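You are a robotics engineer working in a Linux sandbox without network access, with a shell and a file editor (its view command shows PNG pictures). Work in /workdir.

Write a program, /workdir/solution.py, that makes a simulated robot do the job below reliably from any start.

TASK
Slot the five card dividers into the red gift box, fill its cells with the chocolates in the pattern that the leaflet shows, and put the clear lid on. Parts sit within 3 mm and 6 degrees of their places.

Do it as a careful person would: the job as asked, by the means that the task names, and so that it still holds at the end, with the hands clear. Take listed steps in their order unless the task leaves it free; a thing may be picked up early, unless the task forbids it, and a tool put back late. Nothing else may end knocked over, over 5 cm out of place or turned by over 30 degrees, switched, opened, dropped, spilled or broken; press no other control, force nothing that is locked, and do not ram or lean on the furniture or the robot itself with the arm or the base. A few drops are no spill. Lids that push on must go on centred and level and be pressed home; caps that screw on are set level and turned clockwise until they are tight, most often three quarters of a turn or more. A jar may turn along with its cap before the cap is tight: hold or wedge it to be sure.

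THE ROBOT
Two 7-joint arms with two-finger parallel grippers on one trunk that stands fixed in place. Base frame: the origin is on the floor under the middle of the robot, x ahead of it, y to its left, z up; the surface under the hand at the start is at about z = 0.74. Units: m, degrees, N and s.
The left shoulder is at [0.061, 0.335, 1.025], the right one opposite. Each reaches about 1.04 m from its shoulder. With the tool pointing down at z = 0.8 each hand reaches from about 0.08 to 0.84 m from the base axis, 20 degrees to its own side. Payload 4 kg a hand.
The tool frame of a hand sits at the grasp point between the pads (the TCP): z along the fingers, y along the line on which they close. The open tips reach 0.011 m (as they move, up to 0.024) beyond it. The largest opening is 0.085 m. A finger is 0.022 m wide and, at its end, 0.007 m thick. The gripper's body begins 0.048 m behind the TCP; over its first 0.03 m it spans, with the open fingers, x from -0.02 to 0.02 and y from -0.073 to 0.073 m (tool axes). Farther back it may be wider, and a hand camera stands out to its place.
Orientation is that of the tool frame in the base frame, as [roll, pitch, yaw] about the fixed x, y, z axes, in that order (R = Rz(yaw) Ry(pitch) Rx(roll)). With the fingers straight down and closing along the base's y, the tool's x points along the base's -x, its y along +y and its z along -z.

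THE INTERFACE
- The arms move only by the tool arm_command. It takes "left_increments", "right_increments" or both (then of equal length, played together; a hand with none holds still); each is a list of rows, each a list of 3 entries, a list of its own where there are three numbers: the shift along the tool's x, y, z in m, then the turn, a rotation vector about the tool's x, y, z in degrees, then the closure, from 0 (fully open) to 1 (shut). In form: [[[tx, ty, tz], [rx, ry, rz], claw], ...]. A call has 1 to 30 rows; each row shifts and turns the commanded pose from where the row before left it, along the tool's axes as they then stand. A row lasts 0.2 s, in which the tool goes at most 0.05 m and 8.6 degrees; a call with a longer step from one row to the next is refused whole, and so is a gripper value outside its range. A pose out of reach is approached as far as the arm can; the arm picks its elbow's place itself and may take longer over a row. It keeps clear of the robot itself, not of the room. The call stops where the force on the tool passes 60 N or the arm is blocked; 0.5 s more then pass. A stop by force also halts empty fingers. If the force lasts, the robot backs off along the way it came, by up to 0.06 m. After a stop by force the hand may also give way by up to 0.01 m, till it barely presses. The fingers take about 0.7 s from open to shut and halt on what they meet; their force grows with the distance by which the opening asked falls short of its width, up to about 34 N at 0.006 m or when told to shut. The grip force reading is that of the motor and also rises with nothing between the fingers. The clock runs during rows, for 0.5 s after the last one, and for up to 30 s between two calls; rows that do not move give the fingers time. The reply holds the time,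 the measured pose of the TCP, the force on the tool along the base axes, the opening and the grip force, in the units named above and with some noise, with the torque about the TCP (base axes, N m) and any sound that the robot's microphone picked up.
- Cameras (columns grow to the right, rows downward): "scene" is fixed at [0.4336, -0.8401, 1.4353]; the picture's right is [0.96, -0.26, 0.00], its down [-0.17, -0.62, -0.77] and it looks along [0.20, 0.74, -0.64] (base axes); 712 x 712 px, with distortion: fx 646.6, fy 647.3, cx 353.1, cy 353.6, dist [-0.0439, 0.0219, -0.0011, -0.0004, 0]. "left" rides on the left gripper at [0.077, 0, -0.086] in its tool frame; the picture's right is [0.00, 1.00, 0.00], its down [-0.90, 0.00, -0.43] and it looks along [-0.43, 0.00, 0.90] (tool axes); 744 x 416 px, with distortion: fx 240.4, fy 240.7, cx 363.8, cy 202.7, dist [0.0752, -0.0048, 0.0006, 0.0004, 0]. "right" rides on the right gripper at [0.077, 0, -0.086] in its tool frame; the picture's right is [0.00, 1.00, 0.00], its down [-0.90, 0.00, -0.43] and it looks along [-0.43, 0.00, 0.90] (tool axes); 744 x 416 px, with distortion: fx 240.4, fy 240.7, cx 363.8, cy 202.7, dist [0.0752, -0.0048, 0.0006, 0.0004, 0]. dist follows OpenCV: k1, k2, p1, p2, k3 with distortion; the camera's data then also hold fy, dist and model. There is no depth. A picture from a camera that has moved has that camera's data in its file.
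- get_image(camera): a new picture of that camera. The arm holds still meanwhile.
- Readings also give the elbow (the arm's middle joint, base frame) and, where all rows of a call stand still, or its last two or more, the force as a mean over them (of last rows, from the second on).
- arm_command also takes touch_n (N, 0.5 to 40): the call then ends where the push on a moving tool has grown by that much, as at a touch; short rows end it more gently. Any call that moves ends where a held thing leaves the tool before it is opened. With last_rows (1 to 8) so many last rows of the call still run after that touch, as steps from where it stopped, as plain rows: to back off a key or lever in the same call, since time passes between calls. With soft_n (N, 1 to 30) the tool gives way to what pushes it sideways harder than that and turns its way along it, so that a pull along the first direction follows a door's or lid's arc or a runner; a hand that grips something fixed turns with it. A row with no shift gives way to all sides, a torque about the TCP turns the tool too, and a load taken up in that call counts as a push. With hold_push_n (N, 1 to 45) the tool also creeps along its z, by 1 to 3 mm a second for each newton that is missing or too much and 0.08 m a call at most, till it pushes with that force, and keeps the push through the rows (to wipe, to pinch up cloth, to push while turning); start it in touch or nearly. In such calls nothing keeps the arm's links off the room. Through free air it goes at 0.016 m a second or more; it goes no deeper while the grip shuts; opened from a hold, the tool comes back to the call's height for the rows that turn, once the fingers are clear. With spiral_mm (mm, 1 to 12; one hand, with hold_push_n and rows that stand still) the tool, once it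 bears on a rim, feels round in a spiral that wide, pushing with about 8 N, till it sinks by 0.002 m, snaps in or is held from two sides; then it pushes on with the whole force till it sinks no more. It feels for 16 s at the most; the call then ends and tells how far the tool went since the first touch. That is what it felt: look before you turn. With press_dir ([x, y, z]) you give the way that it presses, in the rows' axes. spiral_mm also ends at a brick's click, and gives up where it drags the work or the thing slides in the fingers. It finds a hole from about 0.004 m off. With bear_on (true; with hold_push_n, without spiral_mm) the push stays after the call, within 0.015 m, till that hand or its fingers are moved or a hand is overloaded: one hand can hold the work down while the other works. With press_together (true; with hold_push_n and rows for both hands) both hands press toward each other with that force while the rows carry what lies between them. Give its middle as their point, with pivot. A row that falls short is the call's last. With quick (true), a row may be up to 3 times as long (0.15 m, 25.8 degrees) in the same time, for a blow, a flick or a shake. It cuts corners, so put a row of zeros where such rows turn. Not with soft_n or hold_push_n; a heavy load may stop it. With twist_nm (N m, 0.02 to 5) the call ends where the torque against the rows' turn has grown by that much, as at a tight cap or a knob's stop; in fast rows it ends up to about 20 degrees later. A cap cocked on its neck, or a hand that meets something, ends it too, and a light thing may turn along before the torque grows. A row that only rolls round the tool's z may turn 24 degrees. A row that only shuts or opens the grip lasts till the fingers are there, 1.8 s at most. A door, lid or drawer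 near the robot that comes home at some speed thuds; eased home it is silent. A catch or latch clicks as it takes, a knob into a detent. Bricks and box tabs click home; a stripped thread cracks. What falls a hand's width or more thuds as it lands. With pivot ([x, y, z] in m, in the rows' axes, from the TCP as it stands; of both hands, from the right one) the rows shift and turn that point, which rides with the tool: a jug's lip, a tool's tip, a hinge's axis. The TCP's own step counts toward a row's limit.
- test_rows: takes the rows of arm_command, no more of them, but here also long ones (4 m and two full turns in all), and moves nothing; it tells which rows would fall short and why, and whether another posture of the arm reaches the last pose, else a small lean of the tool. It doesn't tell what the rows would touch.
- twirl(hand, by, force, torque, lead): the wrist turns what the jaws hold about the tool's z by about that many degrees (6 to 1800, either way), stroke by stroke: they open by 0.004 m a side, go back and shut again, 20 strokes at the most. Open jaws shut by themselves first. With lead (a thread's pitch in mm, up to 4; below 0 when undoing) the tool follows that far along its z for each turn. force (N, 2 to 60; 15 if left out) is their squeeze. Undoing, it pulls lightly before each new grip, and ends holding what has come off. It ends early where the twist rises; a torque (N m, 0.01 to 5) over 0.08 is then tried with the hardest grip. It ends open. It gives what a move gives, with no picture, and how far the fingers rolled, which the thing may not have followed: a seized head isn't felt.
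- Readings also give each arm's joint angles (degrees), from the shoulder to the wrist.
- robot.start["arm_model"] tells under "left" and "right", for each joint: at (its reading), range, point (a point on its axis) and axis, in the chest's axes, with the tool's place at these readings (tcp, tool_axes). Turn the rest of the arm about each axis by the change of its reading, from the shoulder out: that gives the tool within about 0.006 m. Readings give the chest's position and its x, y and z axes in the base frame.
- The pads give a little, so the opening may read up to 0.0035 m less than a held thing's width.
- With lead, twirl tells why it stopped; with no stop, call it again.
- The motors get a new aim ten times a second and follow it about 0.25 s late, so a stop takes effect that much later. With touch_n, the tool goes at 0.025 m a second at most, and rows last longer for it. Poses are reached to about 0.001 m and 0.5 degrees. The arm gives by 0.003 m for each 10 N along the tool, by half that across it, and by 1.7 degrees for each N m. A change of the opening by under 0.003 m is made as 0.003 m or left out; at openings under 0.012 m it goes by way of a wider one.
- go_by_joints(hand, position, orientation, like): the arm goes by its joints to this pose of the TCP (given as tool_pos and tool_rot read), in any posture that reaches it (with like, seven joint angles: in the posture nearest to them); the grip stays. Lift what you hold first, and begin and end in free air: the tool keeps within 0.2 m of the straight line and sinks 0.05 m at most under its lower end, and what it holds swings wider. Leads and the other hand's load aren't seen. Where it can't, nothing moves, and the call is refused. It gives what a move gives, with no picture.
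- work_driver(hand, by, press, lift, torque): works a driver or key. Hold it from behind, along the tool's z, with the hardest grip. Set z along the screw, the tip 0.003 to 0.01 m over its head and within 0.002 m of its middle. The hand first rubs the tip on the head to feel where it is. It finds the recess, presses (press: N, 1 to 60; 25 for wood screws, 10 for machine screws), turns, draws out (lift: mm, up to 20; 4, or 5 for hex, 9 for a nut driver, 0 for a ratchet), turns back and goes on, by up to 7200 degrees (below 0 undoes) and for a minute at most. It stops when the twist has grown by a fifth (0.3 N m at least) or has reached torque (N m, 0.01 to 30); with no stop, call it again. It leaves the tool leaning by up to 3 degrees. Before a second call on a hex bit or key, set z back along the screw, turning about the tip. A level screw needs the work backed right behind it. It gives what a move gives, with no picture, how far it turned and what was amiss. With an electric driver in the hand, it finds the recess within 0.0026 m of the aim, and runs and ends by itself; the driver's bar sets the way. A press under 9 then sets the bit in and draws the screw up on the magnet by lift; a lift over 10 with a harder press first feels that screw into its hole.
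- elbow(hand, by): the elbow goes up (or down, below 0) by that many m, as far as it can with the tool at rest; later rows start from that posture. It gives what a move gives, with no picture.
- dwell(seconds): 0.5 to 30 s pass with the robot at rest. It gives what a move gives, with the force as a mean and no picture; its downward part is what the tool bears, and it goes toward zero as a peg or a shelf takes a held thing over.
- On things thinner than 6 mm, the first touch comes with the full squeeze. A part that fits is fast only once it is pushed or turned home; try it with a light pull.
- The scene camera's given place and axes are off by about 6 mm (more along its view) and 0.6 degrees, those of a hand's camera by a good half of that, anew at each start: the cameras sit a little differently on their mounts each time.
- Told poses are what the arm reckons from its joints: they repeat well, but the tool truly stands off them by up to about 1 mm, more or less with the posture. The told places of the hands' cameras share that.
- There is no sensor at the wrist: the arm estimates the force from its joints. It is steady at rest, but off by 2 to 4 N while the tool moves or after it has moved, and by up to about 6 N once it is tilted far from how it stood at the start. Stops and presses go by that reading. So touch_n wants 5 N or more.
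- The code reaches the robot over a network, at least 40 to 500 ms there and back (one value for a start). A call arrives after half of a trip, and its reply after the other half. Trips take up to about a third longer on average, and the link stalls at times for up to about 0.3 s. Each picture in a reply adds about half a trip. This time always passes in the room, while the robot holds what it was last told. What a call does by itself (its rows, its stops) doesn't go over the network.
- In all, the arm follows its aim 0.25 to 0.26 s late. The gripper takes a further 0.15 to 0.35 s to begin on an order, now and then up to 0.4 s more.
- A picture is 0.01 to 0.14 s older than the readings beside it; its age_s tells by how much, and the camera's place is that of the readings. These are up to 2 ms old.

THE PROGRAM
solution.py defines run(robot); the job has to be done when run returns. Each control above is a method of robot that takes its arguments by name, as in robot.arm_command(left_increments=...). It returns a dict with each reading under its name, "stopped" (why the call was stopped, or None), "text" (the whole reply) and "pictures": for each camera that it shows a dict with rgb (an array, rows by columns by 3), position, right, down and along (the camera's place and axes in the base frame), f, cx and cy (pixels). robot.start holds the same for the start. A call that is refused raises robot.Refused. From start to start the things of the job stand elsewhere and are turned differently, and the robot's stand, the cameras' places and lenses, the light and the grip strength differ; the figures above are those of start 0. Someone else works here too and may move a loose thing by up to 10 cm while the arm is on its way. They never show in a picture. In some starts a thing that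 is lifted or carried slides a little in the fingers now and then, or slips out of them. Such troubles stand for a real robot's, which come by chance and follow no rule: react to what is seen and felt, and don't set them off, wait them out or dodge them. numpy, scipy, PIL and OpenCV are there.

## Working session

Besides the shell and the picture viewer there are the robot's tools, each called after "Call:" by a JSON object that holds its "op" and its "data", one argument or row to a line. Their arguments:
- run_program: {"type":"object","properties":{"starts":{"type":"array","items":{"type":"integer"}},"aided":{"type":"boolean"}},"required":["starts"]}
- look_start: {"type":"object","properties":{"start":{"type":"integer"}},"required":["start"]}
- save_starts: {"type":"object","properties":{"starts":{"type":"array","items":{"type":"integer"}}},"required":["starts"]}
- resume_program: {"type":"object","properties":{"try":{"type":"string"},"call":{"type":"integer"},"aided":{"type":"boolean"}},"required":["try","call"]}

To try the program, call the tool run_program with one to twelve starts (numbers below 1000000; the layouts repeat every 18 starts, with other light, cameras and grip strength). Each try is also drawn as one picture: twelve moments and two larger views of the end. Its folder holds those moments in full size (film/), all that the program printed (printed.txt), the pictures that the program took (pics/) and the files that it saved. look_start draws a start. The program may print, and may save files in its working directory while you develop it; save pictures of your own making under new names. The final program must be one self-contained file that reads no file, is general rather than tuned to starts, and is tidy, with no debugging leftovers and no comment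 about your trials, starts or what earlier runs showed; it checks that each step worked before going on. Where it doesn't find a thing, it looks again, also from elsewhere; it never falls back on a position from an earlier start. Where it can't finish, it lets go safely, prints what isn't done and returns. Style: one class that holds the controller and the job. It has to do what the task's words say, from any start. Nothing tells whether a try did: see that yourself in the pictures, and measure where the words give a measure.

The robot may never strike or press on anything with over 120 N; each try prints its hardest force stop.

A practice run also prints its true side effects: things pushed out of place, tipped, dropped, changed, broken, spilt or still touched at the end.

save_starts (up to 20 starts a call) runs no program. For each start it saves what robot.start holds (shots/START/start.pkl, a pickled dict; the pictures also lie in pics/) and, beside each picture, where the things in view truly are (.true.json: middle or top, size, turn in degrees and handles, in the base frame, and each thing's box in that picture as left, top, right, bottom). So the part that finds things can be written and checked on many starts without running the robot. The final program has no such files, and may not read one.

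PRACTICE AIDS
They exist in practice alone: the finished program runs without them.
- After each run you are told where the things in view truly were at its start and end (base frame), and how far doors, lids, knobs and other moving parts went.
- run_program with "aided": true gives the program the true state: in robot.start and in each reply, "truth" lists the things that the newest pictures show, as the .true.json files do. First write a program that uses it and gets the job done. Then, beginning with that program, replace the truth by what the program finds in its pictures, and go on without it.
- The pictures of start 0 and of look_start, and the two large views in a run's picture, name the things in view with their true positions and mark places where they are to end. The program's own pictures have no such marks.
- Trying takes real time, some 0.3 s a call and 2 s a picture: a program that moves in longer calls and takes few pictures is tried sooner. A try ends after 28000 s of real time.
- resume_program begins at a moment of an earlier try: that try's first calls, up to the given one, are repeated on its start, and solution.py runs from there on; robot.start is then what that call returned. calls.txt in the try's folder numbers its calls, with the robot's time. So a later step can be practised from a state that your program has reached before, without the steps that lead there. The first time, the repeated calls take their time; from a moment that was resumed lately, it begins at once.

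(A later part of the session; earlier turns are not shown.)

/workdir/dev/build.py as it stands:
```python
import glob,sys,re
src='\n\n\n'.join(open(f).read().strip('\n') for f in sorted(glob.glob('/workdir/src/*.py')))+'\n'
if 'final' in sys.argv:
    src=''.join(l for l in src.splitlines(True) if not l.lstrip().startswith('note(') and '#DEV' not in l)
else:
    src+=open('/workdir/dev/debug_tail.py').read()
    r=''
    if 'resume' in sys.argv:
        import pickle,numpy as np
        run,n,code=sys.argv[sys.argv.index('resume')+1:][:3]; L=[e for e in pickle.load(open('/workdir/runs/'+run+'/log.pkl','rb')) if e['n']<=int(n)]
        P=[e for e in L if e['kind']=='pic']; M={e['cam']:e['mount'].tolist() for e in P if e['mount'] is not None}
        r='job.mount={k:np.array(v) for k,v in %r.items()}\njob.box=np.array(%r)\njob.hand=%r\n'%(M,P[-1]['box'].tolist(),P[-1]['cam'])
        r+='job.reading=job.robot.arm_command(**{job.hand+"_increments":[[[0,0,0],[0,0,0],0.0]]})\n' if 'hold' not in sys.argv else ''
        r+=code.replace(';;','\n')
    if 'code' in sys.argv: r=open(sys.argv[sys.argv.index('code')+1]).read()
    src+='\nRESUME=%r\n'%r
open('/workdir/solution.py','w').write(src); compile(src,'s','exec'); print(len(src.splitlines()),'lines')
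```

View /workdir/v/a.jpg

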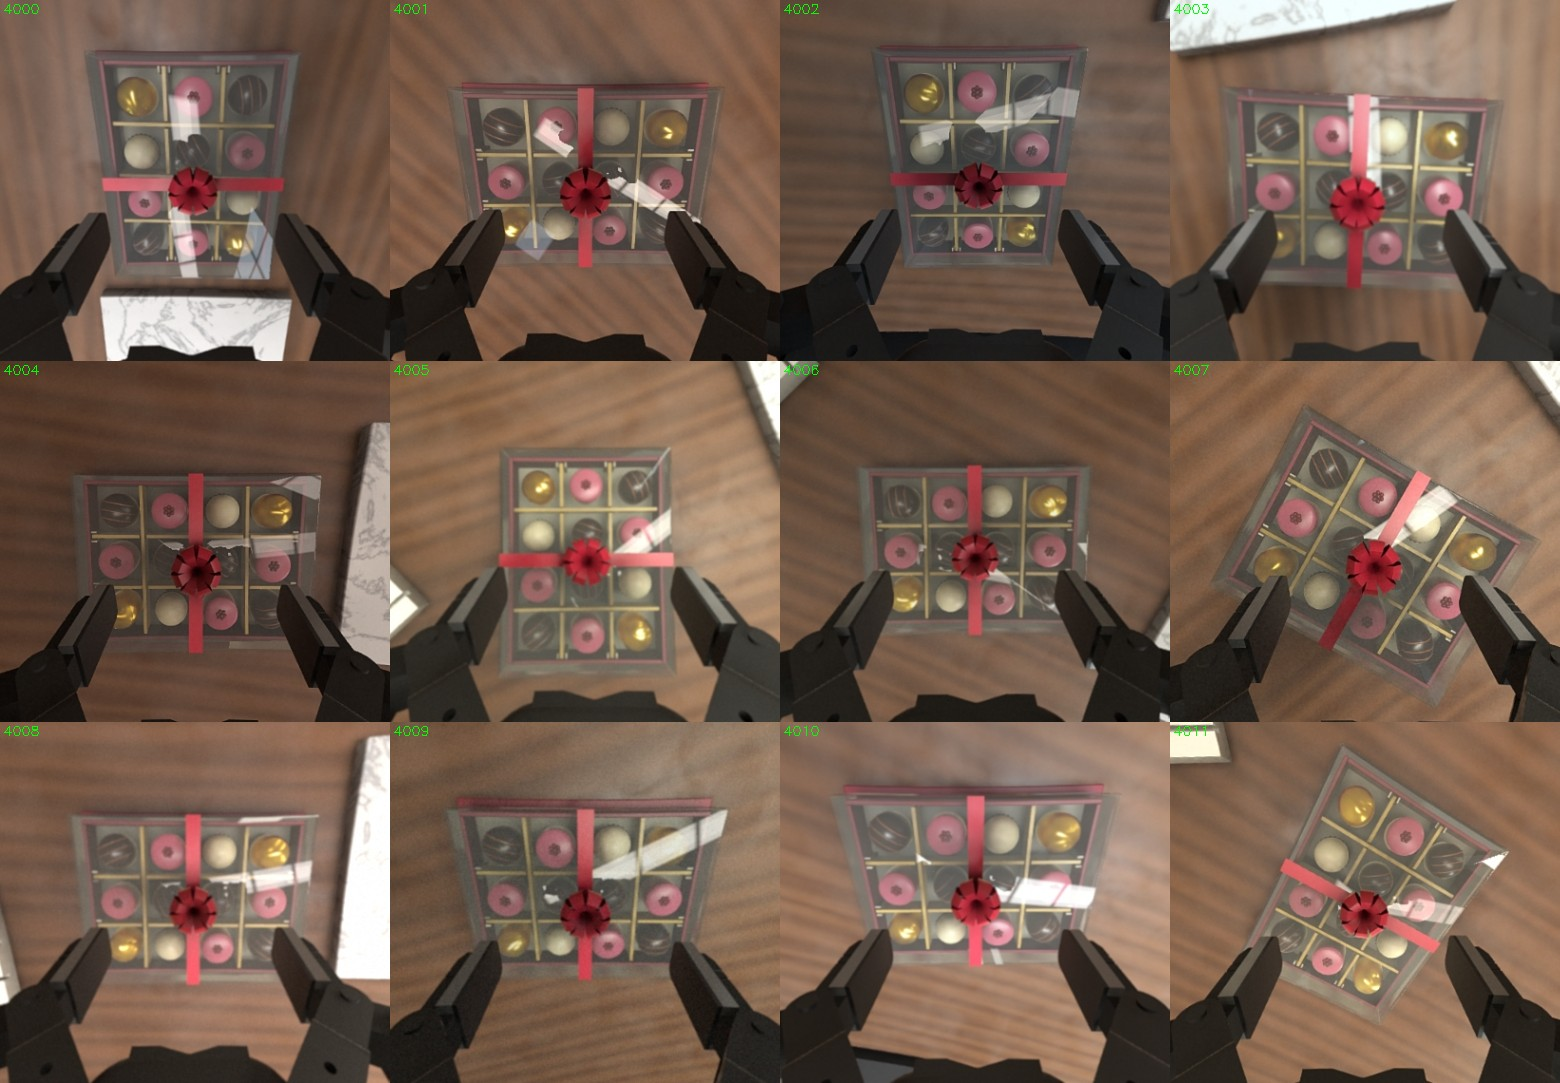

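```bash
cd /workdir; cp -r src src_bak11; python dev/build.py final; wc -l solution.py; awk 'length>120' solution.py; grep -n -i -E "note\(|open\(|pickle|debug|truth|TODO|trial|start [0-9]" solution.py; sed -n 1,420p solution.py
```

```text
1742 lines
1742 solution.py
"""Fills a gift box: five card dividers, twelve chocolates as on the leaflet, and the lid."""
from contextlib import suppress
from itertools import product
from types import SimpleNamespace

import cv2
import numpy as np
from scipy.ndimage import gaussian_filter1d
from scipy.optimize import differential_evolution, least_squares
from scipy.spatial.transform import Rotation

# The robot. Lengths are in metres and angles in degrees throughout.
SHOULDER = {'left': np.array([0.061, 0.335, 1.025]), 'right': np.array([0.061, -0.335, 1.025])}
SIDE = {'left': 1, 'right': -1}
OTHER = {'left': 'right', 'right': 'left'}
UPPER_ARM, FOREARM, HAND = 0.421, 0.314, 0.3095
FULL_OPENING = 0.0853
FINGER_WIDTH = 0.022

# The things. Heights count from the table.
TABLE = 0.74
SLAB, CLUTTER = 0.012, 0.038    # the marble slab, and the tallest thing that lies about
TABLE_RGB = np.array([127.0, 100.0, 83.0])
PURPLE = np.array([0.77, -2.0, 1.23])    # a blend of r, g, b that is zero on wood and on grey
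BOX_INSIDE = np.array([0.080, 0.060])
BOX_OUTSIDE = np.array([0.0827, 0.0627])
BOX_FLANGE = np.array([0.0905, 0.0705])
BOX_FLOOR, BOX_RIM = 0.004, 0.022
CELLS = np.array([(x, y, BOX_FLOOR) for y in (0.04, 0, -0.04) for x in (-0.06, -0.02, 0.02, 0.06)])
UP = np.array([0.0, 0.0, 1.0])
LEVEL = np.eye(3)[:2]


# ---------------------------------------------------------------- geometry

def unit(v):
    return v / np.linalg.norm(v, axis=-1, keepdims=True)


def heading(yaw):
    """The level unit vector at this yaw."""
    return np.array([np.cos(np.radians(yaw)), np.sin(np.radians(yaw)), 0.0])


def yaw_of(v):
    return np.degrees(np.arctan2(v[1], v[0]))


def wrap(angle, period=360):
    return (angle + period / 2) % period - period / 2


def turned(yaw):
    """The axes of a thing that stands upright at this yaw."""
    return np.column_stack([heading(yaw), heading(yaw + 90), UP])


def tool_axes(yaw, tilt=0.0):
    """Fingers down, the camera behind them looking toward yaw; tilt swings the tips that way."""
    c, s = np.cos(np.radians(tilt)), np.sin(np.radians(tilt))
    return turned(yaw) @ np.array([[-c, 0, s], [0, 1, 0], [-s, 0, -c]])


def tip_reach(opening):
    """How far the fingertips stand beyond the tool point."""
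    return np.interp(opening, [0.017, 0.029, 0.038, 0.051, 0.068, 0.085],
                     [0.0242, 0.0237, 0.0227, 0.0205, 0.0167, 0.0106])


def corner_drop(tilt):
    """How far a leaning fingertip's corner hangs under its middle."""
    return FINGER_WIDTH / 2 * abs(np.sin(np.radians(tilt)))


# ---------------------------------------------------------------- pictures

def make_view(picture, tool_pos, tool_rot, opening, mount):
    """A picture, levelled on the table's colour, with its camera and the pixels the hand hides."""
    rgb = picture['rgb'].astype(np.float32)
    coarse = rgb[::3, ::3].reshape(-1, 3)
    r, g, b = coarse.T
    wood = (r > 1.12 * g) & (r < 1.6 * g) & (g > 1.03 * b) & (g < 1.6 * b) & (g > 35)
    if wood.sum() > 500:
        rgb *= (TABLE_RGB / np.median(coarse[wood], axis=0)).astype(np.float32)
    axes = np.column_stack([picture['right'], picture['down'], picture['along']])
    view = SimpleNamespace(
        rgb=rgb, told=(np.array(picture['position']), Rotation.from_matrix(axes).as_matrix()),
        focal=np.array([picture['f'], picture.get('fy', picture['f'])]),
        centre=np.array([picture['cx'], picture['cy']]),
        dist=np.array(picture.get('dist', np.zeros(5)), float))
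    set_mount(view, mount)

    view.clear = np.ones(rgb.shape[:2], np.float32)
    tip, gap = tip_reach(opening), opening / 2
    parts = [[(0.016, -0.022, 0.022, -0.053), (0.034, -0.036, 0.036, -0.069)]]
    for side in (-1, 1):
        pad = (0.011, side * gap, side * (gap + 0.008), tip)
        heel = (0.012, side * gap, side * (gap + 0.016), tip - 0.038)
        joint = (0.016, side * (gap + 0.002), side * (gap + 0.028), tip - 0.046)
        root = (0.020, side * 0.011, side * (gap / 4 + 0.055), -0.068)
        parts += [[pad, heel], [joint, root]]
    for part in parts:
        corners = [(sign * x, y, z) for x, *ys, z in part for y in ys for sign in (-1, 1)]
        hide(view, np.array(corners) @ tool_rot.T + tool_pos)
    return view


def hide(view, corners):
    """Marks the pixels that a body with these corners covers as not to be used."""
    cv2.fillConvexPoly(view.clear, cv2.convexHull(np.int32(np.round(project(view, corners)))), 0)


def set_mount(view, mount):
    """Corrects the told camera pose by a shift and a rotation vector in the camera's axes."""
    position, axes = view.told
    view.eye = position + axes @ mount[:3]
    view.axes = axes @ Rotation.from_rotvec(mount[3:]).as_matrix()


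def project(view, points):
    q = (points - view.eye) @ view.axes
    depth = np.maximum(q[..., 2], 1e-3)
    x, y = q[..., 0] / depth, q[..., 1] / depth
    r2 = np.minimum(x * x + y * y, 4.0)
    k1, k2, p1, p2, k3 = view.dist
    bend = 1 + r2 * (k1 + r2 * (k2 + r2 * k3))
    bent = np.stack([x * bend + 2 * p1 * x * y + p2 * (r2 + 2 * x * x),
                     y * bend + 2 * p2 * x * y + p1 * (r2 + 2 * y * y)], axis=-1)
    return np.clip(bent * view.focal + view.centre, -2e4, 2e4)


def on_level(view, pixels, z):
    """Where the rays through these pixels meet the level plane at z."""
    (fx, fy), (cx, cy) = view.focal, view.centre
    matrix = np.array([[fx, 0, cx], [0, fy, cy], [0, 0, 1]])
    flat = cv2.undistortPoints(np.reshape(pixels, (-1, 1, 2)).astype(float), matrix, view.dist)[:, 0]
    rays = np.column_stack([flat, np.ones(len(flat))]) @ view.axes.T
    return view.eye + rays * ((z - view.eye[2]) / np.minimum(rays[:, 2:], -1e-3))


def sample(image, pixels):
    grid = pixels.reshape(len(pixels), -1, 2).astype(np.float32)
    values = cv2.remap(image, grid[..., 0], grid[..., 1], cv2.INTER_LINEAR)
    return values.reshape(pixels.shape[:-1] + image.shape[2:])


def colours_at(view, points):
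    """The colours seen at these points, and how freely each is seen (0 to 1)."""
    pixels = project(view, points)
    return sample(view.rgb, pixels), sample(view.clear, pixels)


def ramp(x, none, full):
    return np.clip((x - none) / (full - none), 0, 1)


def likeness(rgb, kind):
    """How much each colour is that of this kind of thing, from 0 to 1."""
    r, g, b = np.moveaxis(rgb + 3, -1, 0)
    warm, blue = np.log(r / g), np.log(b / g)
    purple = warm + 1.26 * blue    # zero on wood and on grey, below zero on yellow
    if kind == 'red':
        return ramp(purple, 0.16, 0.36) * ramp(r, 25, 40)
    if kind == 'pink':
        return ramp(purple, 0.22, 0.5) * ramp(r, 55, 85)
    if kind == 'berry':
        return ramp(warm, 0.8, 1.15)
    if kind == 'gold':
        return ramp(purple, -0.3, -0.8) * ramp(r, 30, 50)
    if kind == 'card':
        return ramp(rgb @ [0.47, -2.0, 1.69], -15, -55)    # zero on wood and on the box's cream floor
    if kind == 'white':
        return ramp(purple, -0.04, -0.13) * ramp(warm, 0.2, 0.13) * ramp(g, 80, 130) * ramp(purple, -0.55, -0.35)
    if kind == 'dark':
        return ramp(g, 78, 50) * ramp(purple, 0.45, 0.3) * ramp(purple, -0.6, -0.3)
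    if kind == 'pale':
        return ramp(warm, 0.2, 0.1) * ramp(g, 110, 150) * ramp(purple, -0.45, -0.3)
    if kind == 'marble':
        return ramp(abs(purple), 0.12, 0.06) * ramp(warm, 0.12, 0.06) * ramp(g, 60, 80)
    return ramp(abs(purple), 0.16, 0.09) * ramp(warm, 0.05, 0.12) * ramp(g, 38, 55) * ramp(g, 190, 160)


PLAN_STEP = 0.002
PLAN = np.dstack(np.meshgrid(np.arange(0.2, 1.05, PLAN_STEP), np.arange(-0.62, 0.62, PLAN_STEP)))


def plan_of(views, kind, z):
    """The table from above: the likeness to a kind at height z, and where it was seen at all."""
    points = np.dstack([PLAN, np.full(PLAN.shape[:2], z)])
    total, weight = 0, 0
    for view in views:
        rgb, clear = colours_at(view, points)
        steep = clear * ramp(unit(view.eye - points)[..., 2], 0.42, 1.0) ** 2
        total, weight = total + steep * likeness(rgb, kind), weight + steep
    return np.float32(total / np.maximum(weight, 1e-6)), np.float32(weight > 1e-4)


def best_match(plan, stencil):
    """The place, yaw and score at which stencil(along, across) answers most on the plan."""
    span = np.arange(-55, 56) * PLAN_STEP
    grid = np.dstack(np.meshgrid(span, span))
    found = []
    for yaw in range(0, 180, 4):
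        along, across = np.moveaxis(abs(grid @ turned(yaw)[:2, :2]), -1, 0)
        answer = cv2.filter2D(plan, -1, np.float32(stencil(along, across)), borderType=cv2.BORDER_CONSTANT)
        _, score, _, (col, row) = cv2.minMaxLoc(answer)
        found.append((score, *PLAN[row, col], yaw))
    score, *pose = max(found)
    return np.array(pose), score


def share(mask):
    return mask / mask.sum()


# ---------------------------------------------------------------- the box

def in_box(box, points):
    """Points given in the frame of a thing at the pose (x, y, z, yaw), in the base frame."""
    return np.asarray(points) @ turned(box[3]).T + box[:3]


def beyond(pose, half_size, points):
    """How far points lie outside a level rectangle at this pose."""
    return np.max(abs((points[..., :2] - pose[:2]) @ turned(pose[3])[:2, :2]) - half_size, axis=-1)


def rough_box(views):
    def stencil(along, across):
        out = np.maximum(along - BOX_INSIDE[0], across - BOX_INSIDE[1])
        return (share(abs(out - 0.005) < 0.005) - share(abs(out + 0.016) < 0.004) / 2
                - share(abs(out - 0.024) < 0.004) / 2)
    (x, y, yaw), score = best_match(plan_of(views, 'red', TABLE + 0.008)[0], stencil)
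    return np.array([x, y, TABLE, yaw]) if score > 0.33 else None


def box_outline(view, box, with_rim):
    """Points on the box's outline, and on the inside of its rim, with the way into the red."""
    eye = (view.eye - box[:3]) @ turned(box[3])
    points, ways = [], []
    for axis, sign in product((0, 1), (-1, 1)):
        out = np.eye(3)[axis] * sign
        far, wall = eye @ out, BOX_OUTSIDE[axis]
        shadow = wall + (wall - far) * (BOX_RIM - BOX_FLOOR) / (eye[2] - BOX_RIM)
        if shadow > BOX_FLANGE[axis]:
            borders = [(BOX_OUTSIDE, BOX_RIM, -1)]
        else:
            borders = [(BOX_FLANGE, BOX_FLOOR, -1)]
        for size, height, way in borders + [(BOX_INSIDE, BOX_RIM, 1)] * with_rim:
            for along in np.linspace(-0.9, 0.9, 28) * size[1 - axis]:
                points.append(out * size[axis] + np.eye(3)[1 - axis] * along + UP * height)
                ways.append(out * way)
    return np.array(points), np.array(ways)


def box_edges(view, box, reach):
    """Finds those borders within reach pixels: their points, pixels and normals."""
    points, ways = box_outline(view, box, with_rim=reach <= 3)
    seen = project(view, in_box(box, points))
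    tangent = unit(project(view, in_box(box, points + 1e-3 * np.cross(ways, UP))) - seen + 1e-9)
    normal = tangent[:, ::-1] * [1, -1]
    normal *= np.sign(np.sum(normal * (project(view, in_box(box, points + 1e-3 * ways)) - seen), 1))[:, None]
    steps = np.arange(-reach - 2.5, reach + 2.6, 0.5)
    pixels = (seen[:, None, None] + normal[:, None, None] * steps[:, None, None]
              + tangent[:, None, None] * np.arange(-2, 3)[:, None])
    rgb, clear = sample(view.rgb, pixels).mean(2), sample(view.clear, pixels).min(2)

    purple = rgb @ PURPLE
    rise = purple[:, 4:] - purple[:, :-4]
    outermost = ramp(purple[:, :-4], 45, 15) if reach > 3 else 1
    at = np.argmax((rise * outermost)[:, 3:-3], axis=1) + 3
    rows, near = np.arange(len(points)), np.arange(-3, 4)
    peak = rise[rows[:, None], at[:, None] + near]
    peak = np.maximum(peak - 0.5 * peak[:, 3:4], 0) + 1e-9
    offset = steps[at + 2] + peak @ (near * 0.5) / peak.sum(1) + 0.45    # blur widens the narrow rim
    good = ((rise[rows, at] > 8) & (purple[rows, at + 5] > 10)
            & (clear[rows, at - 3] > 0.9) & (clear[rows, at + 5] > 0.9))
    in_sight = (sample(view.clear, seen[:, None]) > 0.9).sum()
    return points[good], (seen + normal * offset[:, None])[good], normal[good], in_sight


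def fit_outlines(views, x, scale, poses, prior, reaches):
    """Fits x so that the boxes poses(x), one a view, lie on their edges; gives x or None, and its support."""
    def misses(x):
        return np.concatenate([np.sum((project(view, in_box(box, points)) - pixels) * normals, 1)
                               for view, box, (points, pixels, normals, _) in zip(views, poses(x), edges)])

    def cost(x):
        miss = misses(x) / (reach / 5)
        return np.concatenate([0.4 * miss / (1 + miss ** 2) ** 0.27, prior(x)])

    for reach in reaches:
        edges = [box_edges(view, box, reach) for view, box in zip(views, poses(x))]
        if min(len(e[0]) for e in edges) < 20:
            return None, 0
        x = least_squares(cost, x, x_scale=scale, max_nfev=15).x
    agreed = abs(misses(x)) < 1.0
    on_ends = np.concatenate([abs(e[0][:, 0]) > BOX_INSIDE[0] - 1e-6 for e in edges])
    enough = agreed.sum() > 0.4 * sum(e[3] for e in edges)
    both_ways = min(agreed[on_ends].sum(), agreed[~on_ends].sum()) >= 8
    return (x, agreed.sum()) if enough and both_ways and abs(x[2] - TABLE) < 0.0022 else (None, 0)


def fit_box(view, box, wide=(12, 6, 3, 2)):
    """The box's pose as this picture shows it, or None if it is not near the given one."""
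    fits = [fit_outlines([view], np.array([*box[:2], TABLE, box[3]]), [1e-3, 1e-3, 1e-3, 0.5],
                         lambda x: [x], lambda x: (x[2:3] - TABLE) / 0.001, reaches) for reaches in (wide, (3, 2))]
    return max(fits, key=lambda fit: fit[1])[0]    # the wide search takes the rim for a flange that is hidden


def fit_mount(views, box):
    """The box's pose and the camera's mount, from pictures at different turns of the hand."""
    scale = np.array([1e-3, 1e-3, 1e-4, 0.5] + [4e-3] * 3 + [6e-3] * 3 + [6e-4] * 3 * len(views))
    start = np.concatenate([box, np.zeros(len(scale) - 4)])
    start[2] = TABLE
    weight = np.where(np.isin(np.arange(len(scale)), (0, 1, 3)), 0, 1 / scale)

    def poses(x):
        for view in views:
            set_mount(view, x[4:10])
        return [x[:4] + [*play, 0] for play in x[10:].reshape(-1, 3)]

    x = fit_outlines(views, start, scale, poses, lambda x: (x - start) * weight, (20, 12, 6, 3, 2))[0]
    return (None, None) if x is None else (x[:4], x[4:10])


# ---------------------------------------------------------------- chocolates

def dome(radius, shoulder, top, squareness=2.0):
    """A profile of (radius, height) pairs in mm: an upright side, rounded off from the shoulder on."""
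    t = np.linspace(0, np.pi / 2, 7)
    rounded = np.clip([np.cos(t), np.sin(t)], 0, 1) ** (2 / squareness)
    return [(radius, 0), *zip(radius * rounded[0], shoulder + (top - shoulder) * rounded[1])]


def lathe(profile):
    """The points of a turned profile, about the middle of a chocolate."""
    return np.array([heading(a) * r + UP * h for r, h in profile for a in range(0, 360, 15)]) / 1e3 - UP * MIDDLE


MIDDLE, RADIUS = 0.0115, 0.0137
PROFILE = {'dark': dome(13.7, 12, 23.5), 'gold': dome(13.1, 13, 23, 2.6),
           'pink': [(13.6, 0), (13.6, 18.5), (12, 20.3)], 'white': [(13, 8.5)] + dome(13.3, 11, 24.2)[1:]}
BODY = {kind: lathe(profile) for kind, profile in PROFILE.items()}
BERRY = lathe([(4.2, 20.3), (3, 22)])
FOOT = {kind: lathe([(11, 0), (13.4, 8.5)] if kind == 'white' else PROFILE[kind][:1]) for kind in PROFILE}
TRUST = {'dark': (0.4, 8, 4, 14), 'pink': (1, 4, 3, 0), 'white': (1, 4, 0, 13), 'gold': (1, 4, 0, 0)}
LEAST_SCORE = {'dark': 0.44, 'pink': 0.75, 'white': 0.2, 'gold': 0.65}
LEAST_GAIN = {'dark': 0.075, 'pink': 0.06, 'white': 0.09, 'gold': 0.035}    # by which a lean must beat upright
PATCH_STEP = 0.0005
LEANS = np.array([heading(a) * np.sin(t) + UP * np.cos(t) for t in np.radians(np.arange(0, 181, 15))
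                  for a in np.linspace(0, 360, max(1, int(24 * np.sin(t))), endpoint=False)])


def girth(kind, height):
    """A chocolate's radius at this height over its foot."""
    radii, heights = np.transpose(PROFILE[kind]) / 1e3
    return np.interp(height, heights, radii)


def rough_chocolates(views):
    """Everything in these pictures that may be a chocolate, the likeliest first."""
    span = np.arange(-13, 14) * PLAN_STEP
    away = np.hypot(*np.meshgrid(span, span))
    found = []
    for view, kind in product(views, BODY):
        plan, seen = plan_of([view], kind, TABLE + 0.017)
        core, ring = (cv2.filter2D(np.dstack([plan, seen]), -1, np.float32(share(mask)))
                      for mask in (away < 0.011, abs(away - 0.023) < 0.003))
        score = (core[..., 0] - 2 * ring[..., 0]) * (ring[..., 1] > 0.75) * (core[..., 1] > 0.95)
        peaks = (score > 0.35) & (score == cv2.dilate(score, np.ones((13, 13))))
        for row, col in np.argwhere(peaks):
            weights = plan[max(row - 9, 0):row + 10, max(col - 9, 0):col + 10]
            places = PLAN[max(row - 9, 0):row + 10, max(col - 9, 0):col + 10]
            middle = np.append(np.tensordot(weights, places, 2) / weights.sum(), TABLE + 0.017)
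            found.append(SimpleNamespace(kind=kind, middle=middle, score=score[row, col] * unit(view.eye - middle)[2]))
    kept = []
    for spot in sorted(found, key=lambda spot: -spot.score):
        if all(np.linalg.norm(spot.middle - other.middle) > 0.022 for other in kept):
            kept.append(spot)
    return kept


def disc(size):
    return cv2.getStructuringElement(cv2.MORPH_ELLIPSE, (size, size))


def filled(mask):
    """The convex hull of the mask's biggest piece."""
    pieces = cv2.findContours(np.uint8(mask), cv2.RETR_EXTERNAL, cv2.CHAIN_APPROX_SIMPLE)[0]
    hull = np.zeros(mask.shape, np.float32)
    return cv2.fillConvexPoly(hull, cv2.convexHull(max(pieces, key=cv2.contourArea)), 1) if pieces else hull


def stripes(rgb):
    """How much each pixel is part of a thin orange line."""
    return cv2.morphologyEx(rgb, cv2.MORPH_TOPHAT, disc(7)) @ [1, 0, -1]


def chocolate_patch(view, kind, middle, reach):
    """A square-on close-up round a point: evidence for a chocolate's body, outline and topping."""
    sight = unit(middle - view.eye)
    across = unit(np.cross(view.axes[:, 1], sight))
    axes = np.column_stack([across, np.cross(sight, across), sight])
    half = 40 + round(reach / PATCH_STEP)
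    grid = np.dstack(np.meshgrid(*[np.arange(-half, half + 1) * PATCH_STEP] * 2))
    rgb, clear = colours_at(view, middle + grid @ axes[:, :2].T)
    topping = (likeness(rgb, 'berry') - 0.15) * (kind == 'pink')
    if kind == 'dark':
        lines = stripes(rgb)
        topping = ramp(lines, 6, max(16, 0.6 * lines.max())) - 0.06
        rgb = cv2.morphologyEx(rgb, cv2.MORPH_OPEN, disc(9))
    body = likeness(rgb, kind)
    if kind == 'white':
        body = np.maximum(body, filled(body > 0.5) * ramp(rgb[..., 1], 120, 140))
    else:
        body = np.maximum(body, cv2.erode(filled(body > 0.5), disc(7)) * (kind != 'pink'))

    smooth = cv2.GaussianBlur(np.log(rgb + 25), (0, 0), 1.0)
    outward = unit(grid + 1e-9)
```

```bash
cd /workdir; sed -n 420,860p solution.py
```

```text
    outward = unit(grid + 1e-9)
    slope = np.gradient(smooth, axis=1) * outward[..., :1] + np.gradient(smooth, axis=0) * outward[..., 1:]
    edge, rise = (ridge / np.maximum(cv2.dilate(ridge, np.ones((7, 7))), 0.08) - 0.4
                  for ridge in (np.linalg.norm(slope, axis=-1), np.maximum(slope.sum(-1), 0)))
    evidence = np.dstack([2 * body - 1, rise if kind == 'dark' else edge, topping, edge]) * clear[..., None]
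    return np.float32(evidence * TRUST[kind]), axes, np.linalg.norm(middle - view.eye)


def chocolate_stencil(kind, axis, axes, distance):
    """What that evidence should be for a chocolate whose top points along axis."""
    side = unit(np.cross(axis, [1.0, 0.013, 0.007]))
    turn = np.column_stack([side, np.cross(axis, side), axis]).T @ axes
    facing = -turn[2, 2]

    def drawn(part):
        q = part @ turn
        hull = cv2.convexHull(np.int32((q[:, :2] / (1 + q[:, 2:] / distance) / PATCH_STEP * 0.985 + 40) * 16))
        return cv2.fillConvexPoly(np.zeros((81, 81), np.float32), hull, 1, shift=4)

    body, foot = drawn(BODY[kind]), drawn(FOOT[kind]) * (facing < (0 if kind == 'white' else -0.75))
    if kind == 'white':
        body *= 1 - foot
    outline, rim = np.hypot(*np.gradient(body)), np.hypot(*np.gradient(foot))
    if kind == 'dark':
        x, y = np.meshgrid(*[np.arange(-40, 41) * PATCH_STEP / RADIUS] * 2)
        normal = np.dstack([x, y, -np.sqrt(np.maximum(1 - x * x - y * y, 0))])
        topping = body * (ramp(normal @ turn[2], 0.3, 0.6) - 0.5)
        body, outline = body * (1 - foot / 2), outline * (rim == 0)    # its foot may glare
    else:
        topping = drawn(BERRY) * (facing > 0.05)
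    return np.float32(np.dstack([body, outline, topping, rim]) / (np.pi * (RADIUS / PATCH_STEP) ** 2))


def match_chocolate(views, kind, middle, leans, shifts):
    """The best score and middle for each lean, among the shifts of the given middle."""
    reach = np.linalg.norm(shifts, axis=1).max() + PATCH_STEP
    scores = np.tile(-np.float64((middle + shifts)[:, 2] < TABLE + 0.008), (len(leans), 1))
    for view in views:
        evidence, axes, distance = chocolate_patch(view, kind, middle, reach)
        pixels = (shifts @ axes[:, :2] / PATCH_STEP + (len(evidence) - 81) / 2)[:, None]
        for row, axis in zip(scores, leans):
            answer = cv2.matchTemplate(evidence, chocolate_stencil(kind, axis, axes, distance), cv2.TM_CCORR)
            row += sample(answer, pixels)[:, 0] / len(views)
    return scores.max(1), middle + shifts[scores.argmax(1)]


def lattice(reach, step, axes=np.eye(3)):
    span = np.arange(-round(reach / step), round(reach / step) + 1) * step
    return np.array(list(product(span, repeat=len(axes)))) @ axes


def from_above(view, point, reach=0.018):
    """A level close-up round a point: its colours, and each pixel's distance and offset from the point."""
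    offsets = np.dstack(np.meshgrid(*[np.arange(-reach, reach + 1e-6, PATCH_STEP)] * 2)) @ LEVEL
    return colours_at(view, point + offsets)[0], np.linalg.norm(offsets, axis=-1), offsets


def creaminess(rgb):
    return -np.median(rgb @ PURPLE / (rgb[:, 1] + 1))


def shows_top(view, kind, middle):
    """Whether a picture from above shows the top of an upright chocolate of this kind."""
    rgb, away, offsets = from_above(view, middle + 0.009 * UP)
    light, inner = np.log(rgb[..., 1] + 10), away < 0.0093
    if kind == 'dark':    # stripes on every side of the middle
        halves = [inner & (offsets @ heading(a) > 0.001) for a in range(0, 360, 45)]
        return min(np.percentile(stripes(rgb)[half], 90) for half in halves) > 4
    if kind == 'pink':    # a berry in the middle
        return np.median(light[abs(away - 0.008) < 0.002]) - np.median(light[away < 0.0035]) > 0.45
    if kind == 'white':    # none of its brown cup
        return creaminess(rgb[inner]) > 0.035 and np.median(light[inner]) - np.percentile(light[inner], 3) < 0.6
    return np.mean(rgb[inner, 1] > 220) < 0.6    # only the flat foot of the foil glares all over


def ground_share(view, middle, kind):
    """How much of the table round a chocolate looks like this kind of thing."""
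    rgb, away, _ = from_above(view, np.append(middle[:2], TABLE), 0.027)
    return np.mean((likeness(rgb, kind) * rgb.any(-1))[abs(away - 0.026) < 0.001])


def is_chocolate(view, fit):
    """Whether a fit is good, and neither the lid's red bow nor a piece of something bigger that is dark."""
    rgb, away, _ = from_above(view, fit.middle)
    bow = likeness(rgb[away < 0.01], 'berry').mean() > 0.6
    gap = fit.score < 0.6 and ground_share(view, fit.middle, 'dark') > 0.2
    return fit.score > LEAST_SCORE[fit.kind] and not bow and not gap


def fit_chocolate(views, kind, middle):
    """The middle, axis and score of a chocolate that several pictures show near this point."""
    for reach, step in ((0.014, 0.001), (0.004, 0.0005)):
        middle = match_chocolate(views, kind, middle, [UP], lattice(reach, step))[1][0]
    aloft = middle[2] > TABLE + MIDDLE + 0.006 and ground_share(views[0], middle, 'wood') > 0.8
    top = shows_top(views[0], kind, middle) and not aloft    # a foot that is turned up passes for a whole one aloft
    leans = LEANS if top else LEANS[LEANS[:, 2] < (0.1 if aloft else 0.9)]
    scores, middles = match_chocolate(views, kind, middle, leans, lattice(0.005, 0.0005) * (1 if top else 2.4))
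    best = np.argmax(scores)
    leans = np.vstack([UP, unit(leans[best] + lattice(0.15, 0.15))])
    scores, middles = match_chocolate(views, kind, middles[best], leans, lattice(0.003, 0.00025))
    best = 0 if top and scores.max() < scores[0] + LEAST_GAIN[kind] else 1 + np.argmax(scores[1:])
    return SimpleNamespace(kind=kind, middle=middles[best], axis=leans[best], score=scores[best])


def find_truffle(view, middle):
    """A white truffle on the cream floor, by its dark rim: its middle and how distinct the rim is."""
    shifts = lattice(0.008, 0.0005, LEVEL)
    rings = np.array([[heading(a) * r for a in range(0, 360, 10)] for r in (0.0115, 0.0133, 0.0141)])
    light = np.log(colours_at(view, middle + shifts[:, None, None] + rings)[0].sum(-1) + 10)
    fall = np.clip(light[:, 0] - light[:, 1:].min(1), -0.1, 0.35)
    weights = np.exp(60 * fall.mean(1))
    return middle + weights @ shifts / weights.sum(), np.percentile(fall[weights.argmax()], 30)


def cell_content(view, cell):
    """The chocolate that a picture from above shows in a cell, or None. The kind of a fallen one is a guess."""
    middle, found = cell + UP * MIDDLE, []
    for kind in ('dark', 'pink', 'gold'):
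        (score,), (place,) = match_chocolate([view], kind, middle, [UP], lattice(0.009, 0.00025, LEVEL))
        found.append((score + 0.15 - LEAST_SCORE[kind], kind, place, score))
    margin, kind, place, score = max(found, key=lambda f: f[0])
    if margin < 0:
        kind, (place, rim) = 'white', find_truffle(view, middle)
        if rim < 0.2:
            rgb, away, _ = from_above(view, cell + 0.008 * UP)
            slopes = np.gradient(cv2.GaussianBlur(np.log(rgb + 25), (0, 0), 1.5), axis=(0, 1))
            plain = np.percentile(np.linalg.norm(slopes, axis=(0, 3))[away < 0.015], 95) < 0.14
            if plain and creaminess(rgb[away < 0.008]) > 0:
                return None
            return SimpleNamespace(kind=None if plain else kind, middle=middle if plain else place, upright=False)
    upright = shows_top(view, kind, place)
    if kind == 'gold':
        leaning = match_chocolate([view], kind, place, LEANS[LEANS[:, 2] < 0.8], lattice(0.003, 0.0005, LEVEL))[0]
        upright = upright and leaning.max() < score + 0.025
    return SimpleNamespace(kind=kind, middle=place, upright=upright)


# ---------------------------------------------------------------- dividers and the lid's ribbon

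# A bar's top and seat are the heights of its top where it lies ready and where it belongs. The
# fingertips go to bite below its top, opened to the first of its jaws. The hand takes it down to
# stop above its seat: a divider falls the last bit, as a held one would wedge the others askew.
# A bow stands higher than its ribbon, and so is no guide to the ribbon's line.
CARD = dict(colour='card', faintest=0.2, hue=(0, 1, -1), width=0.002, depth=0.016, bow=0,
            top=0.024, seat=0.020, bite=0.007, stop=0.007, jaws=(0.014, 0.002), stand_off=0.06)
SATIN = dict(colour='pink', faintest=0.4, hue=(1, -1, 0), width=0.0105, depth=0, bow=0.022,
             top=0.031, seat=0.035, bite=-0.002, stop=-0.003, jaws=(0.055, 0.032), stand_off=0.08)
LONG = SimpleNamespace(name='long divider', length=0.158, notches=(-0.04, 0, 0.04), notches_up=True, **CARD)
SHORT = SimpleNamespace(name='short divider', length=0.118, notches=(-0.02, 0.02), notches_up=False, **CARD)
RIBBON = SimpleNamespace(name='lid', length=0.131, **SATIN)
SLOTS = [(LONG, (0, y, 0)) for y in (0.02, -0.02)] + [(SHORT, (x, 0, 90)) for x in (0, 0.04, -0.04)]
LID_SIZE = np.array([0.0655, 0.0855])


def rough_bars(views, bar):
    """The poses of the long, narrow patches of this bar's colour and length, the likeliest first."""
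    found = []
    for view in views:
        plan = plan_of([view], bar.colour, TABLE + bar.top - bar.depth / 3)[0]
        patches = cv2.morphologyEx(np.uint8(plan > bar.faintest), cv2.MORPH_CLOSE, np.ones((4, 4)))
        _, labels, stats, _ = cv2.connectedComponentsWithStats(patches)
        for label in 1 + np.flatnonzero(stats[1:, cv2.CC_STAT_AREA] > 50):
            places = PLAN[labels == label]
            axes = np.linalg.svd(places - places.mean(0), full_matrices=False)[2]
            spread = places @ axes.T
            length, width = np.ptp(spread, axis=0)
            if abs(length - bar.length) < 0.018 and width < 0.02 + 3 * bar.width:
                middle = [(spread[:, 0].min() + spread[:, 0].max()) / 2, spread[:, 1].mean()] @ axes
                pose = np.array([*middle, TABLE + bar.top, yaw_of(axes[0])])
                found.append((unit(pose[:3] - view.eye)[2] + 10 * abs(length - bar.length), *pose))
    return [np.array(pose) for _, *pose in sorted(found)]


def trace_bar(view, bar, pose, reach, slide=np.inf):
    """The pose and excess length of the bar whose top is level with this pose and within reach of it.

    What looks like an end, but is farther than slide from where one should be, is taken to be hidden.
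    """
    step = 0.0004
    along = np.arange(-bar.length / 2 - 0.03, bar.length / 2 + 0.03, step)
    for reach in (reach, 0.002, 0.002):
        across = lattice(reach + bar.width / 2 + 0.001, step, np.eye(1))[:, 0]
        grid = np.dstack([*np.meshgrid(along, across), np.zeros((len(across), len(along)))])
        rgb, clear = colours_at(view, in_box(pose, grid))
        strip = rgb @ PURPLE * (1 if bar is RIBBON else -1)
        strip = cv2.blur(strip - np.maximum(strip[:2].mean(0), strip[-2:].mean(0)), (3, 1))
        peak, in_sight = strip.max(0), (clear.min(0) > 0.9) & (abs(along) >= bar.bow)
        used = (peak > max(12, np.percentile([0, *peak[in_sight]], 80) / 2.5)) & in_sight
        if used.sum() * step < 0.2 * bar.length:
            return None
        weights = np.maximum(strip - peak / 2, 0)[:, used]
        middles = across @ weights / weights.sum(0)
        offset, slope = least_squares(lambda x: x[0] + x[1] * along[used] - middles, [np.median(middles), 0],
                                      loss='cauchy', f_scale=0.0005).x
        pose = np.append(in_box(pose, [0, offset, 0]), pose[3] + np.degrees(slope))

    core = abs(across) < bar.width / 2
    lit = strip[core].mean(0) > np.median(peak[used]) / 3
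    lit = np.flatnonzero(cv2.morphologyEx(np.uint8(lit), cv2.MORPH_OPEN, np.ones(15)))
    if len(lit) == 0:
        return None
    rise = np.gradient(gaussian_filter1d(np.log(rgb[core].mean(0) + 20) @ bar.hue, 1.0))
    ends, free = np.zeros(2), np.zeros(2, bool)
    for side, (end, out) in enumerate(((lit[0], -1), (lit[-1], 1))):
        near = np.clip(end + out * np.arange(-16, 6), 0, len(along) - 1)
        fall = np.maximum(-out * rise[near], 0) + 1e-9
        fall = np.maximum(fall - 0.6 * fall.max(), 0) * (abs(near - near[fall.argmax()]) < 5)
        ends[side], free[side] = np.average(along[near], weights=fall), clear[len(across) // 2, near[-1]] > 0.9
    free &= abs(ends - [-bar.length / 2, bar.length / 2]) < slide
    if not free.any():
        return None
    eye = (view.eye - pose[:3]) @ turned(pose[3])
    ends += 0.6 * np.clip(ends - eye[0], [0, -1], [1, 0]) * bar.depth / eye[2]    # an end that shows its face
    weights = free / np.hypot(ends - eye[0], eye[2]) ** 3
    middle = np.average(ends + [bar.length / 2, -bar.length / 2], weights=weights)
    return SimpleNamespace(pose=np.append(in_box(pose, [middle, 0, 0]), pose[3]), whole=free.all(),
                           excess=np.ptp(ends) - bar.length)


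def top_and_foot(view, bar, pose):
    """How far a seated divider's top and foot stand aside of this pose, and how broadly its face is seen."""
    along, across = np.linspace(-0.42, 0.42, 60) * bar.length, np.arange(-110, 111) * 0.0002
    grid = np.dstack([*np.meshgrid(along, across), np.zeros((len(across), len(along)))])
    rgb, clear = colours_at(view, in_box(pose, grid))
    rgb = cv2.GaussianBlur(rgb, (3, 5), 0)
    _, aside, height = (view.eye - pose[:3]) @ turned(pose[3])
    face, scale = np.sign(aside) * bar.width / 2, (height + bar.depth) / height
    yellow, blue = rgb @ [0.4, 0.45, -1], np.log(rgb + 10) @ [-0.5, -0.5, 1]    # neither shows a shadow's edge
    offsets = []
    for place, tint in ((-face, yellow), (aside + (face - aside) / scale, blue)):
        rise = np.maximum(np.gradient(tint, axis=0) * np.sign(aside), 0) * (abs(across - place) < 0.004)[:, None]
        weights = np.maximum(rise - 0.6 * rise.max(0), 0) + 1e-9
        offsets.append(across @ weights / weights.sum(0) - place)
    in_sight = clear.min(0) >= np.median(clear.min(0))
    top, foot = np.array(offsets)[:, in_sight] * [[1], [scale]]
    weight = ramp(abs(aside) / height, 0.25, 0.6) * clear.min(0).mean() + 1e-6
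    return np.median(top), np.median(top) + np.median(foot - top), weight


def rough_strays(views, bar, near):
    """Yields the poses of the patches near a place that may be this divider, however it lies."""
    def stencil(along, across):
        beside, in_line = along < bar.length / 2 - 0.004, across < 0.006
        return (share(beside & in_line) - share(beside & (abs(across - 0.014) < 0.003)) / 2
                - share(in_line & (abs(along - bar.length / 2 - 0.012) < 0.004)) / 2)

    plan = plan_of(views, 'card', TABLE + 0.015)[0]
    plan *= ramp(np.linalg.norm(PLAN - near[:2], axis=-1), 0.5, 0.07)
    for _ in range(3):
        (x, y, yaw), score = best_match(plan, stencil)
        if score < 0.1:
            return
        pose = np.array([x, y, TABLE + 0.015, yaw])
        yield pose
        plan[beyond(pose, [bar.length / 2, 0.008], PLAN) < 0] = 0


def fit_stray(views, bar, pose):
    """A divider near this pose, from several pictures: its middle, its line and the way to its top edge."""
    images = [(2 * likeness(view.rgb, 'card') - 1) * view.clear for view in views]
    stations, strands = np.linspace(-0.495, 0.495, 32) * bar.length, np.linspace(-0.85, 0.85, 7)

    def placed(x):
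        return in_box(pose, x[:3].T), Rotation.from_euler('xyz', x[3:].T + [0, 0, pose[3]], degrees=True).as_matrix()

    def cover(x):
        """For each candidate pose: the card less the background inside its outlines, and their whole area."""
        middles, axes = placed(x)
        lines, score, area = middles[:, None] + stations[:, None] * axes[:, None, :, 0], 0, 0
        for view, image in zip(views, images):
            aside = np.cross(axes[..., 0], middles - view.eye)
            half = abs(np.einsum('ni,nij->nj', unit(aside), axes)) @ [[0], [bar.width / 2], [bar.depth / 2]]
            points = lines[:, :, None] + strands[:, None] * (half * unit(aside))[:, None, None]
            areas = half * np.linalg.norm(aside, axis=1)[:, None] / np.linalg.norm(lines - view.eye, axis=2) ** 3
            score, area = score + np.sum(areas * sample(image, project(view, points)).mean(2), 1), area + areas.sum(1)
        return score, area

    bounds = [(-0.03, 0.03), (-0.02, 0.02), (-0.016, 0.03), (-110, 110), (-20, 20), (-12, 12)]
    best = differential_evolution(lambda x: -cover(x)[0], bounds, strategy='rand1bin', maxiter=200, popsize=20,
                                  tol=1e-3, mutation=0.6, recombination=0.9, seed=0, polish=False,
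                                  vectorized=True, updating='deferred').x
    middle, axes = placed(best)
    along, edge = axes[:, 0], axes[:, 2] * np.sign(axes[2, 2])
    stretches = middle + np.add.outer(bar.notches, np.arange(-14, 15) * 0.0004)[..., None] * along
    dips = [np.median([np.ptp(colours_at(view, stretches + 0.005 * side)[0] @ PURPLE, axis=1) for view in views])
            for side in (edge, -edge)]
    top = edge if (dips[0] > dips[1] + 10) == bar.notches_up else -edge
    middle -= UP * (0.0025 + 0.002 * edge[2])    # blur makes it look nearer than it is
    return SimpleNamespace(middle=middle, along=along, top=top) if np.divide(*cover(best[:, None])) > 0.25 else None


# ---------------------------------------------------------------- the leaflet

PRINT_TINTS = {'dark': (0.12, -0.08, -0.39), 'pink': (0.42, 0.05, -0.25),
               'white': (0.05, -0.16, 0.0), 'gold': (0.16, -0.55, -0.07)}
SHEET_LEAN = 0.55    # how far the sheet falls back for its height


def framed_drawings(view, paper):
    """The four corners of each frame that is darker than paper, clockwise, the lower edge first."""
    ink = cv2.morphologyEx(np.uint8(view.rgb[..., 1] < paper), cv2.MORPH_OPEN, disc(2))
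    for piece in cv2.findContours(ink, cv2.RETR_LIST, cv2.CHAIN_APPROX_NONE)[0]:
        area = cv2.contourArea(piece, oriented=True)
        if not 900 < -area < 2e4:
            continue
        corners = np.float32(cv2.approxPolyN(cv2.convexHull(piece), 4).reshape(-1, 2))
        if len(corners) == 4 and -area > 0.88 * cv2.contourArea(corners):
            corners = corners if cv2.contourArea(corners, oriented=True) > 0 else corners[::-1]
            sides = on_level(view, (corners + np.roll(corners, -1, 0)) / 2, TABLE)
            yield np.roll(corners, -np.argmin(sides[:, 0]), 0)


def drawn_pattern(view, corners):
    """The kind drawn in each cell, and how clear the least clear of them is."""
    outline = np.float32([(-1, 1), (1, 1), (1, -1), (-1, -1)] * BOX_FLANGE)
    points = CELLS[:, None, :2] + lattice(0.006, 0.002, np.eye(2))
    pixels = cv2.perspectiveTransform(points, cv2.getPerspectiveTransform(outline, corners))
    r, g, b = np.median(sample(view.rgb, pixels), axis=1).T + 3
    tints = np.column_stack([np.log(r / g), np.log(b / g), np.log(g / np.sort(g)[-2]) / 2])
    misses = np.linalg.norm(tints[:, None] - list(PRINT_TINTS.values()), axis=-1)
    best, second = np.sort(misses)[:, :2].T
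    return [list(PRINT_TINTS)[i] for i in misses.argmin(1)], np.min(second - best) * (best.max() < 0.22)


def sheet_foot(view, corners):
    """The line on which the sheet stands, as a pose whose y leads behind it, and its half length."""
    flat = on_level(view, corners, TABLE)
    back = yaw_of(flat[2] + flat[3] - flat[0] - flat[1])
    along, behind = np.arange(-200, 201) * 0.002, np.arange(-50, 5) * 0.002
    grid = np.dstack([*np.meshgrid(along, behind), np.zeros((len(behind), len(along)))])
    found = []
    for yaw in back - 90 + np.arange(-50, 51):
        foot = np.append(flat[:2].mean(0), yaw)
        rgb = colours_at(view, in_box(foot, grid))[0]
        step = likeness(rgb[3:], 'pale') * likeness(rgb[:-3], 'wood')
        scores = step[:, abs(along) < 0.12].sum(1) * np.roll(step, 1, 0)[:, abs(along) < 0.12].sum(1)
        found.append((scores.max(), foot, behind[scores.argmax() + 1], step[scores.argmax()]))
    _, foot, edge, seen = max(found, key=lambda f: f[0])
    first, last = np.percentile(along[seen >= seen.max() / 2], (1, 99))
    return np.append(in_box(foot, [(first + last) / 2, edge, 0]), foot[3]), (last - first) / 2


def read_leaflet(view):
    """The pattern and the sheet's foot, or None if this picture shows no filled box clearly."""
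    readings = [(*drawn_pattern(view, corners), corners)
                for paper in range(110, 230, 25) for corners in framed_drawings(view, paper)]
    readings = [r for r in readings if r[1] > 0.135 and all(0 < r[0].count(kind) <= 6 for kind in PRINT_TINTS)]
    if not readings:
        return None
    pattern, _, corners = max(readings, key=lambda r: r[1])
    foot, half = sheet_foot(view, corners)
    return SimpleNamespace(pattern=pattern, foot=foot, half=half)


def behind_sheet(leaflet, point):
    along, behind, _ = (point - leaflet.foot[:3]) @ turned(leaflet.foot[3])
    return behind > 0.008 and abs(along) < leaflet.half + behind / 2


# ---------------------------------------------------------------- what a hand can do
# A hand's pose is (x, y, z, yaw, tilt) of its tool point.

USUAL_TILT = 36    # beyond this the wrist swings far out


def hand_pose(tips, yaw, tilt, opening):
    """The pose that puts the middle between the fingertips at this point."""
    return np.array([*(tips - tip_reach(opening) * tool_axes(yaw, tilt)[:, 2]), yaw, tilt])


def raised(pose, z):
    return np.array([*pose[:2], max(pose[2], z), *pose[3:]])


def backed(pose, by):
    """The pose, drawn back along its fingers."""
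    return pose - [*(by * tool_axes(*pose[3:])[:, 2]), 0, 0]


def arm_line(hand, pose):
    """From the shoulder to the wrist."""
    return pose[:3] - HAND * tool_axes(*pose[3:])[:, 2] - SHOULDER[hand]


def reachable(hand, pose, stretch=0.0):
    """The pose, with its yaw wound the way the wrist gets there; None if the arm cannot take it."""
    line = arm_line(hand, pose)
    span = np.linalg.norm(line)
    roll = wrap(pose[3] - yaw_of(line) - 180)
    if not 0.34 < span < 0.716 + stretch or not -150 < -roll * SIDE[hand] < 165 or abs(roll) + abs(pose[4]) > 200:
        return None
    x, y, _ = SHOULDER[hand] + line
    if abs(pose[4]) > USUAL_TILT and (x < 0.31 or y > 0.38 or y * SIDE[hand] < -0.05):    # the trunk and the wall
        return None
    along = (UPPER_ARM ** 2 - FOREARM ** 2 + span ** 2) / (2 * span)
    elbow = unit(line) * along + unit(UP - line * line[2] / span ** 2) * np.sqrt(UPPER_ARM ** 2 - along ** 2)
    if unit(line - elbow) @ tool_axes(*pose[3:])[:, 2] < np.cos(np.radians(100)):
        return None
    return np.array([*pose[:3], yaw_of(line) + 180 * SIDE[hand] + roll, pose[4]])


def within_reach(hand, pose):
    """The pose, drawn toward the shoulder or pushed from it as far as the arm needs."""
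    line = arm_line(hand, pose)
    level = np.sqrt(np.clip(line @ line, 0.33 ** 2, 0.73 ** 2) - line[2] ** 2)
    return pose + [*(unit(line[:2]) * level - line[:2]), 0, 0, 0]


def way_rows(hand, start, axes, goal, claw, step):
    """The rows that lead a hand straight to the goal, from a pose at which its axes are these."""
    lag = start - within_reach(hand, start)
    roll = Rotation.from_matrix(tool_axes(*start[3:]).T @ axes).as_rotvec()
    for count in range(1, 400):
        to_go = np.linspace(1, 0, count + 1)
        poses = np.array([within_reach(hand, goal + part * (start - goal)) + part * lag for part in to_go])
        frames = [tool_axes(*pose[3:]) for pose in poses] @ Rotation.from_rotvec(np.outer(to_go, roll)).as_matrix()
        shifts = np.einsum('nij,ni->nj', frames[:-1], np.diff(poses[:, :3], axis=0))
        turns = Rotation.from_matrix(frames[:-1].transpose(0, 2, 1) @ frames[1:]).as_rotvec(degrees=True)
        if (np.linalg.norm(shifts, axis=1).max() < step and np.linalg.norm(turns, axis=1).max() < 8.4
                and abs(goal[3] - start[3]) < 9 * count):
            break
    return [[shift, turn, claw] for shift, turn in zip(shifts.tolist(), turns.tolist())]


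def hand_shape(opening):
    """Points on the outside of a hand, in its own frame."""
    tip, gap = tip_reach(opening), opening / 2
    rings = [(0.011, (gap + 0.001, gap + 0.007), tip), (0.011, (gap + 0.011,), tip - 0.02),
             (0.012, (gap + 0.016,), tip - 0.038), (0.02, (0, 0.035, 0.07), -0.048),
             (0.04, (0, 0.04), -0.09), (0.045, (0, 0.04), -0.13), (0.045, (0, 0.04), -0.17)]
    points = [(sx * x, sy * y, z) for x, ys, z in rings for y in ys for sx in (-1, 0, 1) for sy in (-1, 1)]
    return np.array(points + list(product([0.1], (-0.025, 0, 0.025), (-0.078, -0.11))))


def room_plan(views, z, lid):
    """How far each place at height z is from anything that stands there (below zero inside it)."""
    points = np.dstack([PLAN, np.full(PLAN.shape[:2], z)])
    free = dark = 0
    for view in views:
        rgb, clear = colours_at(view, points)
        free = np.maximum(free, clear * (likeness(rgb, 'wood') + likeness(rgb, 'marble') * (z > TABLE + SLAB + 0.003)))
```

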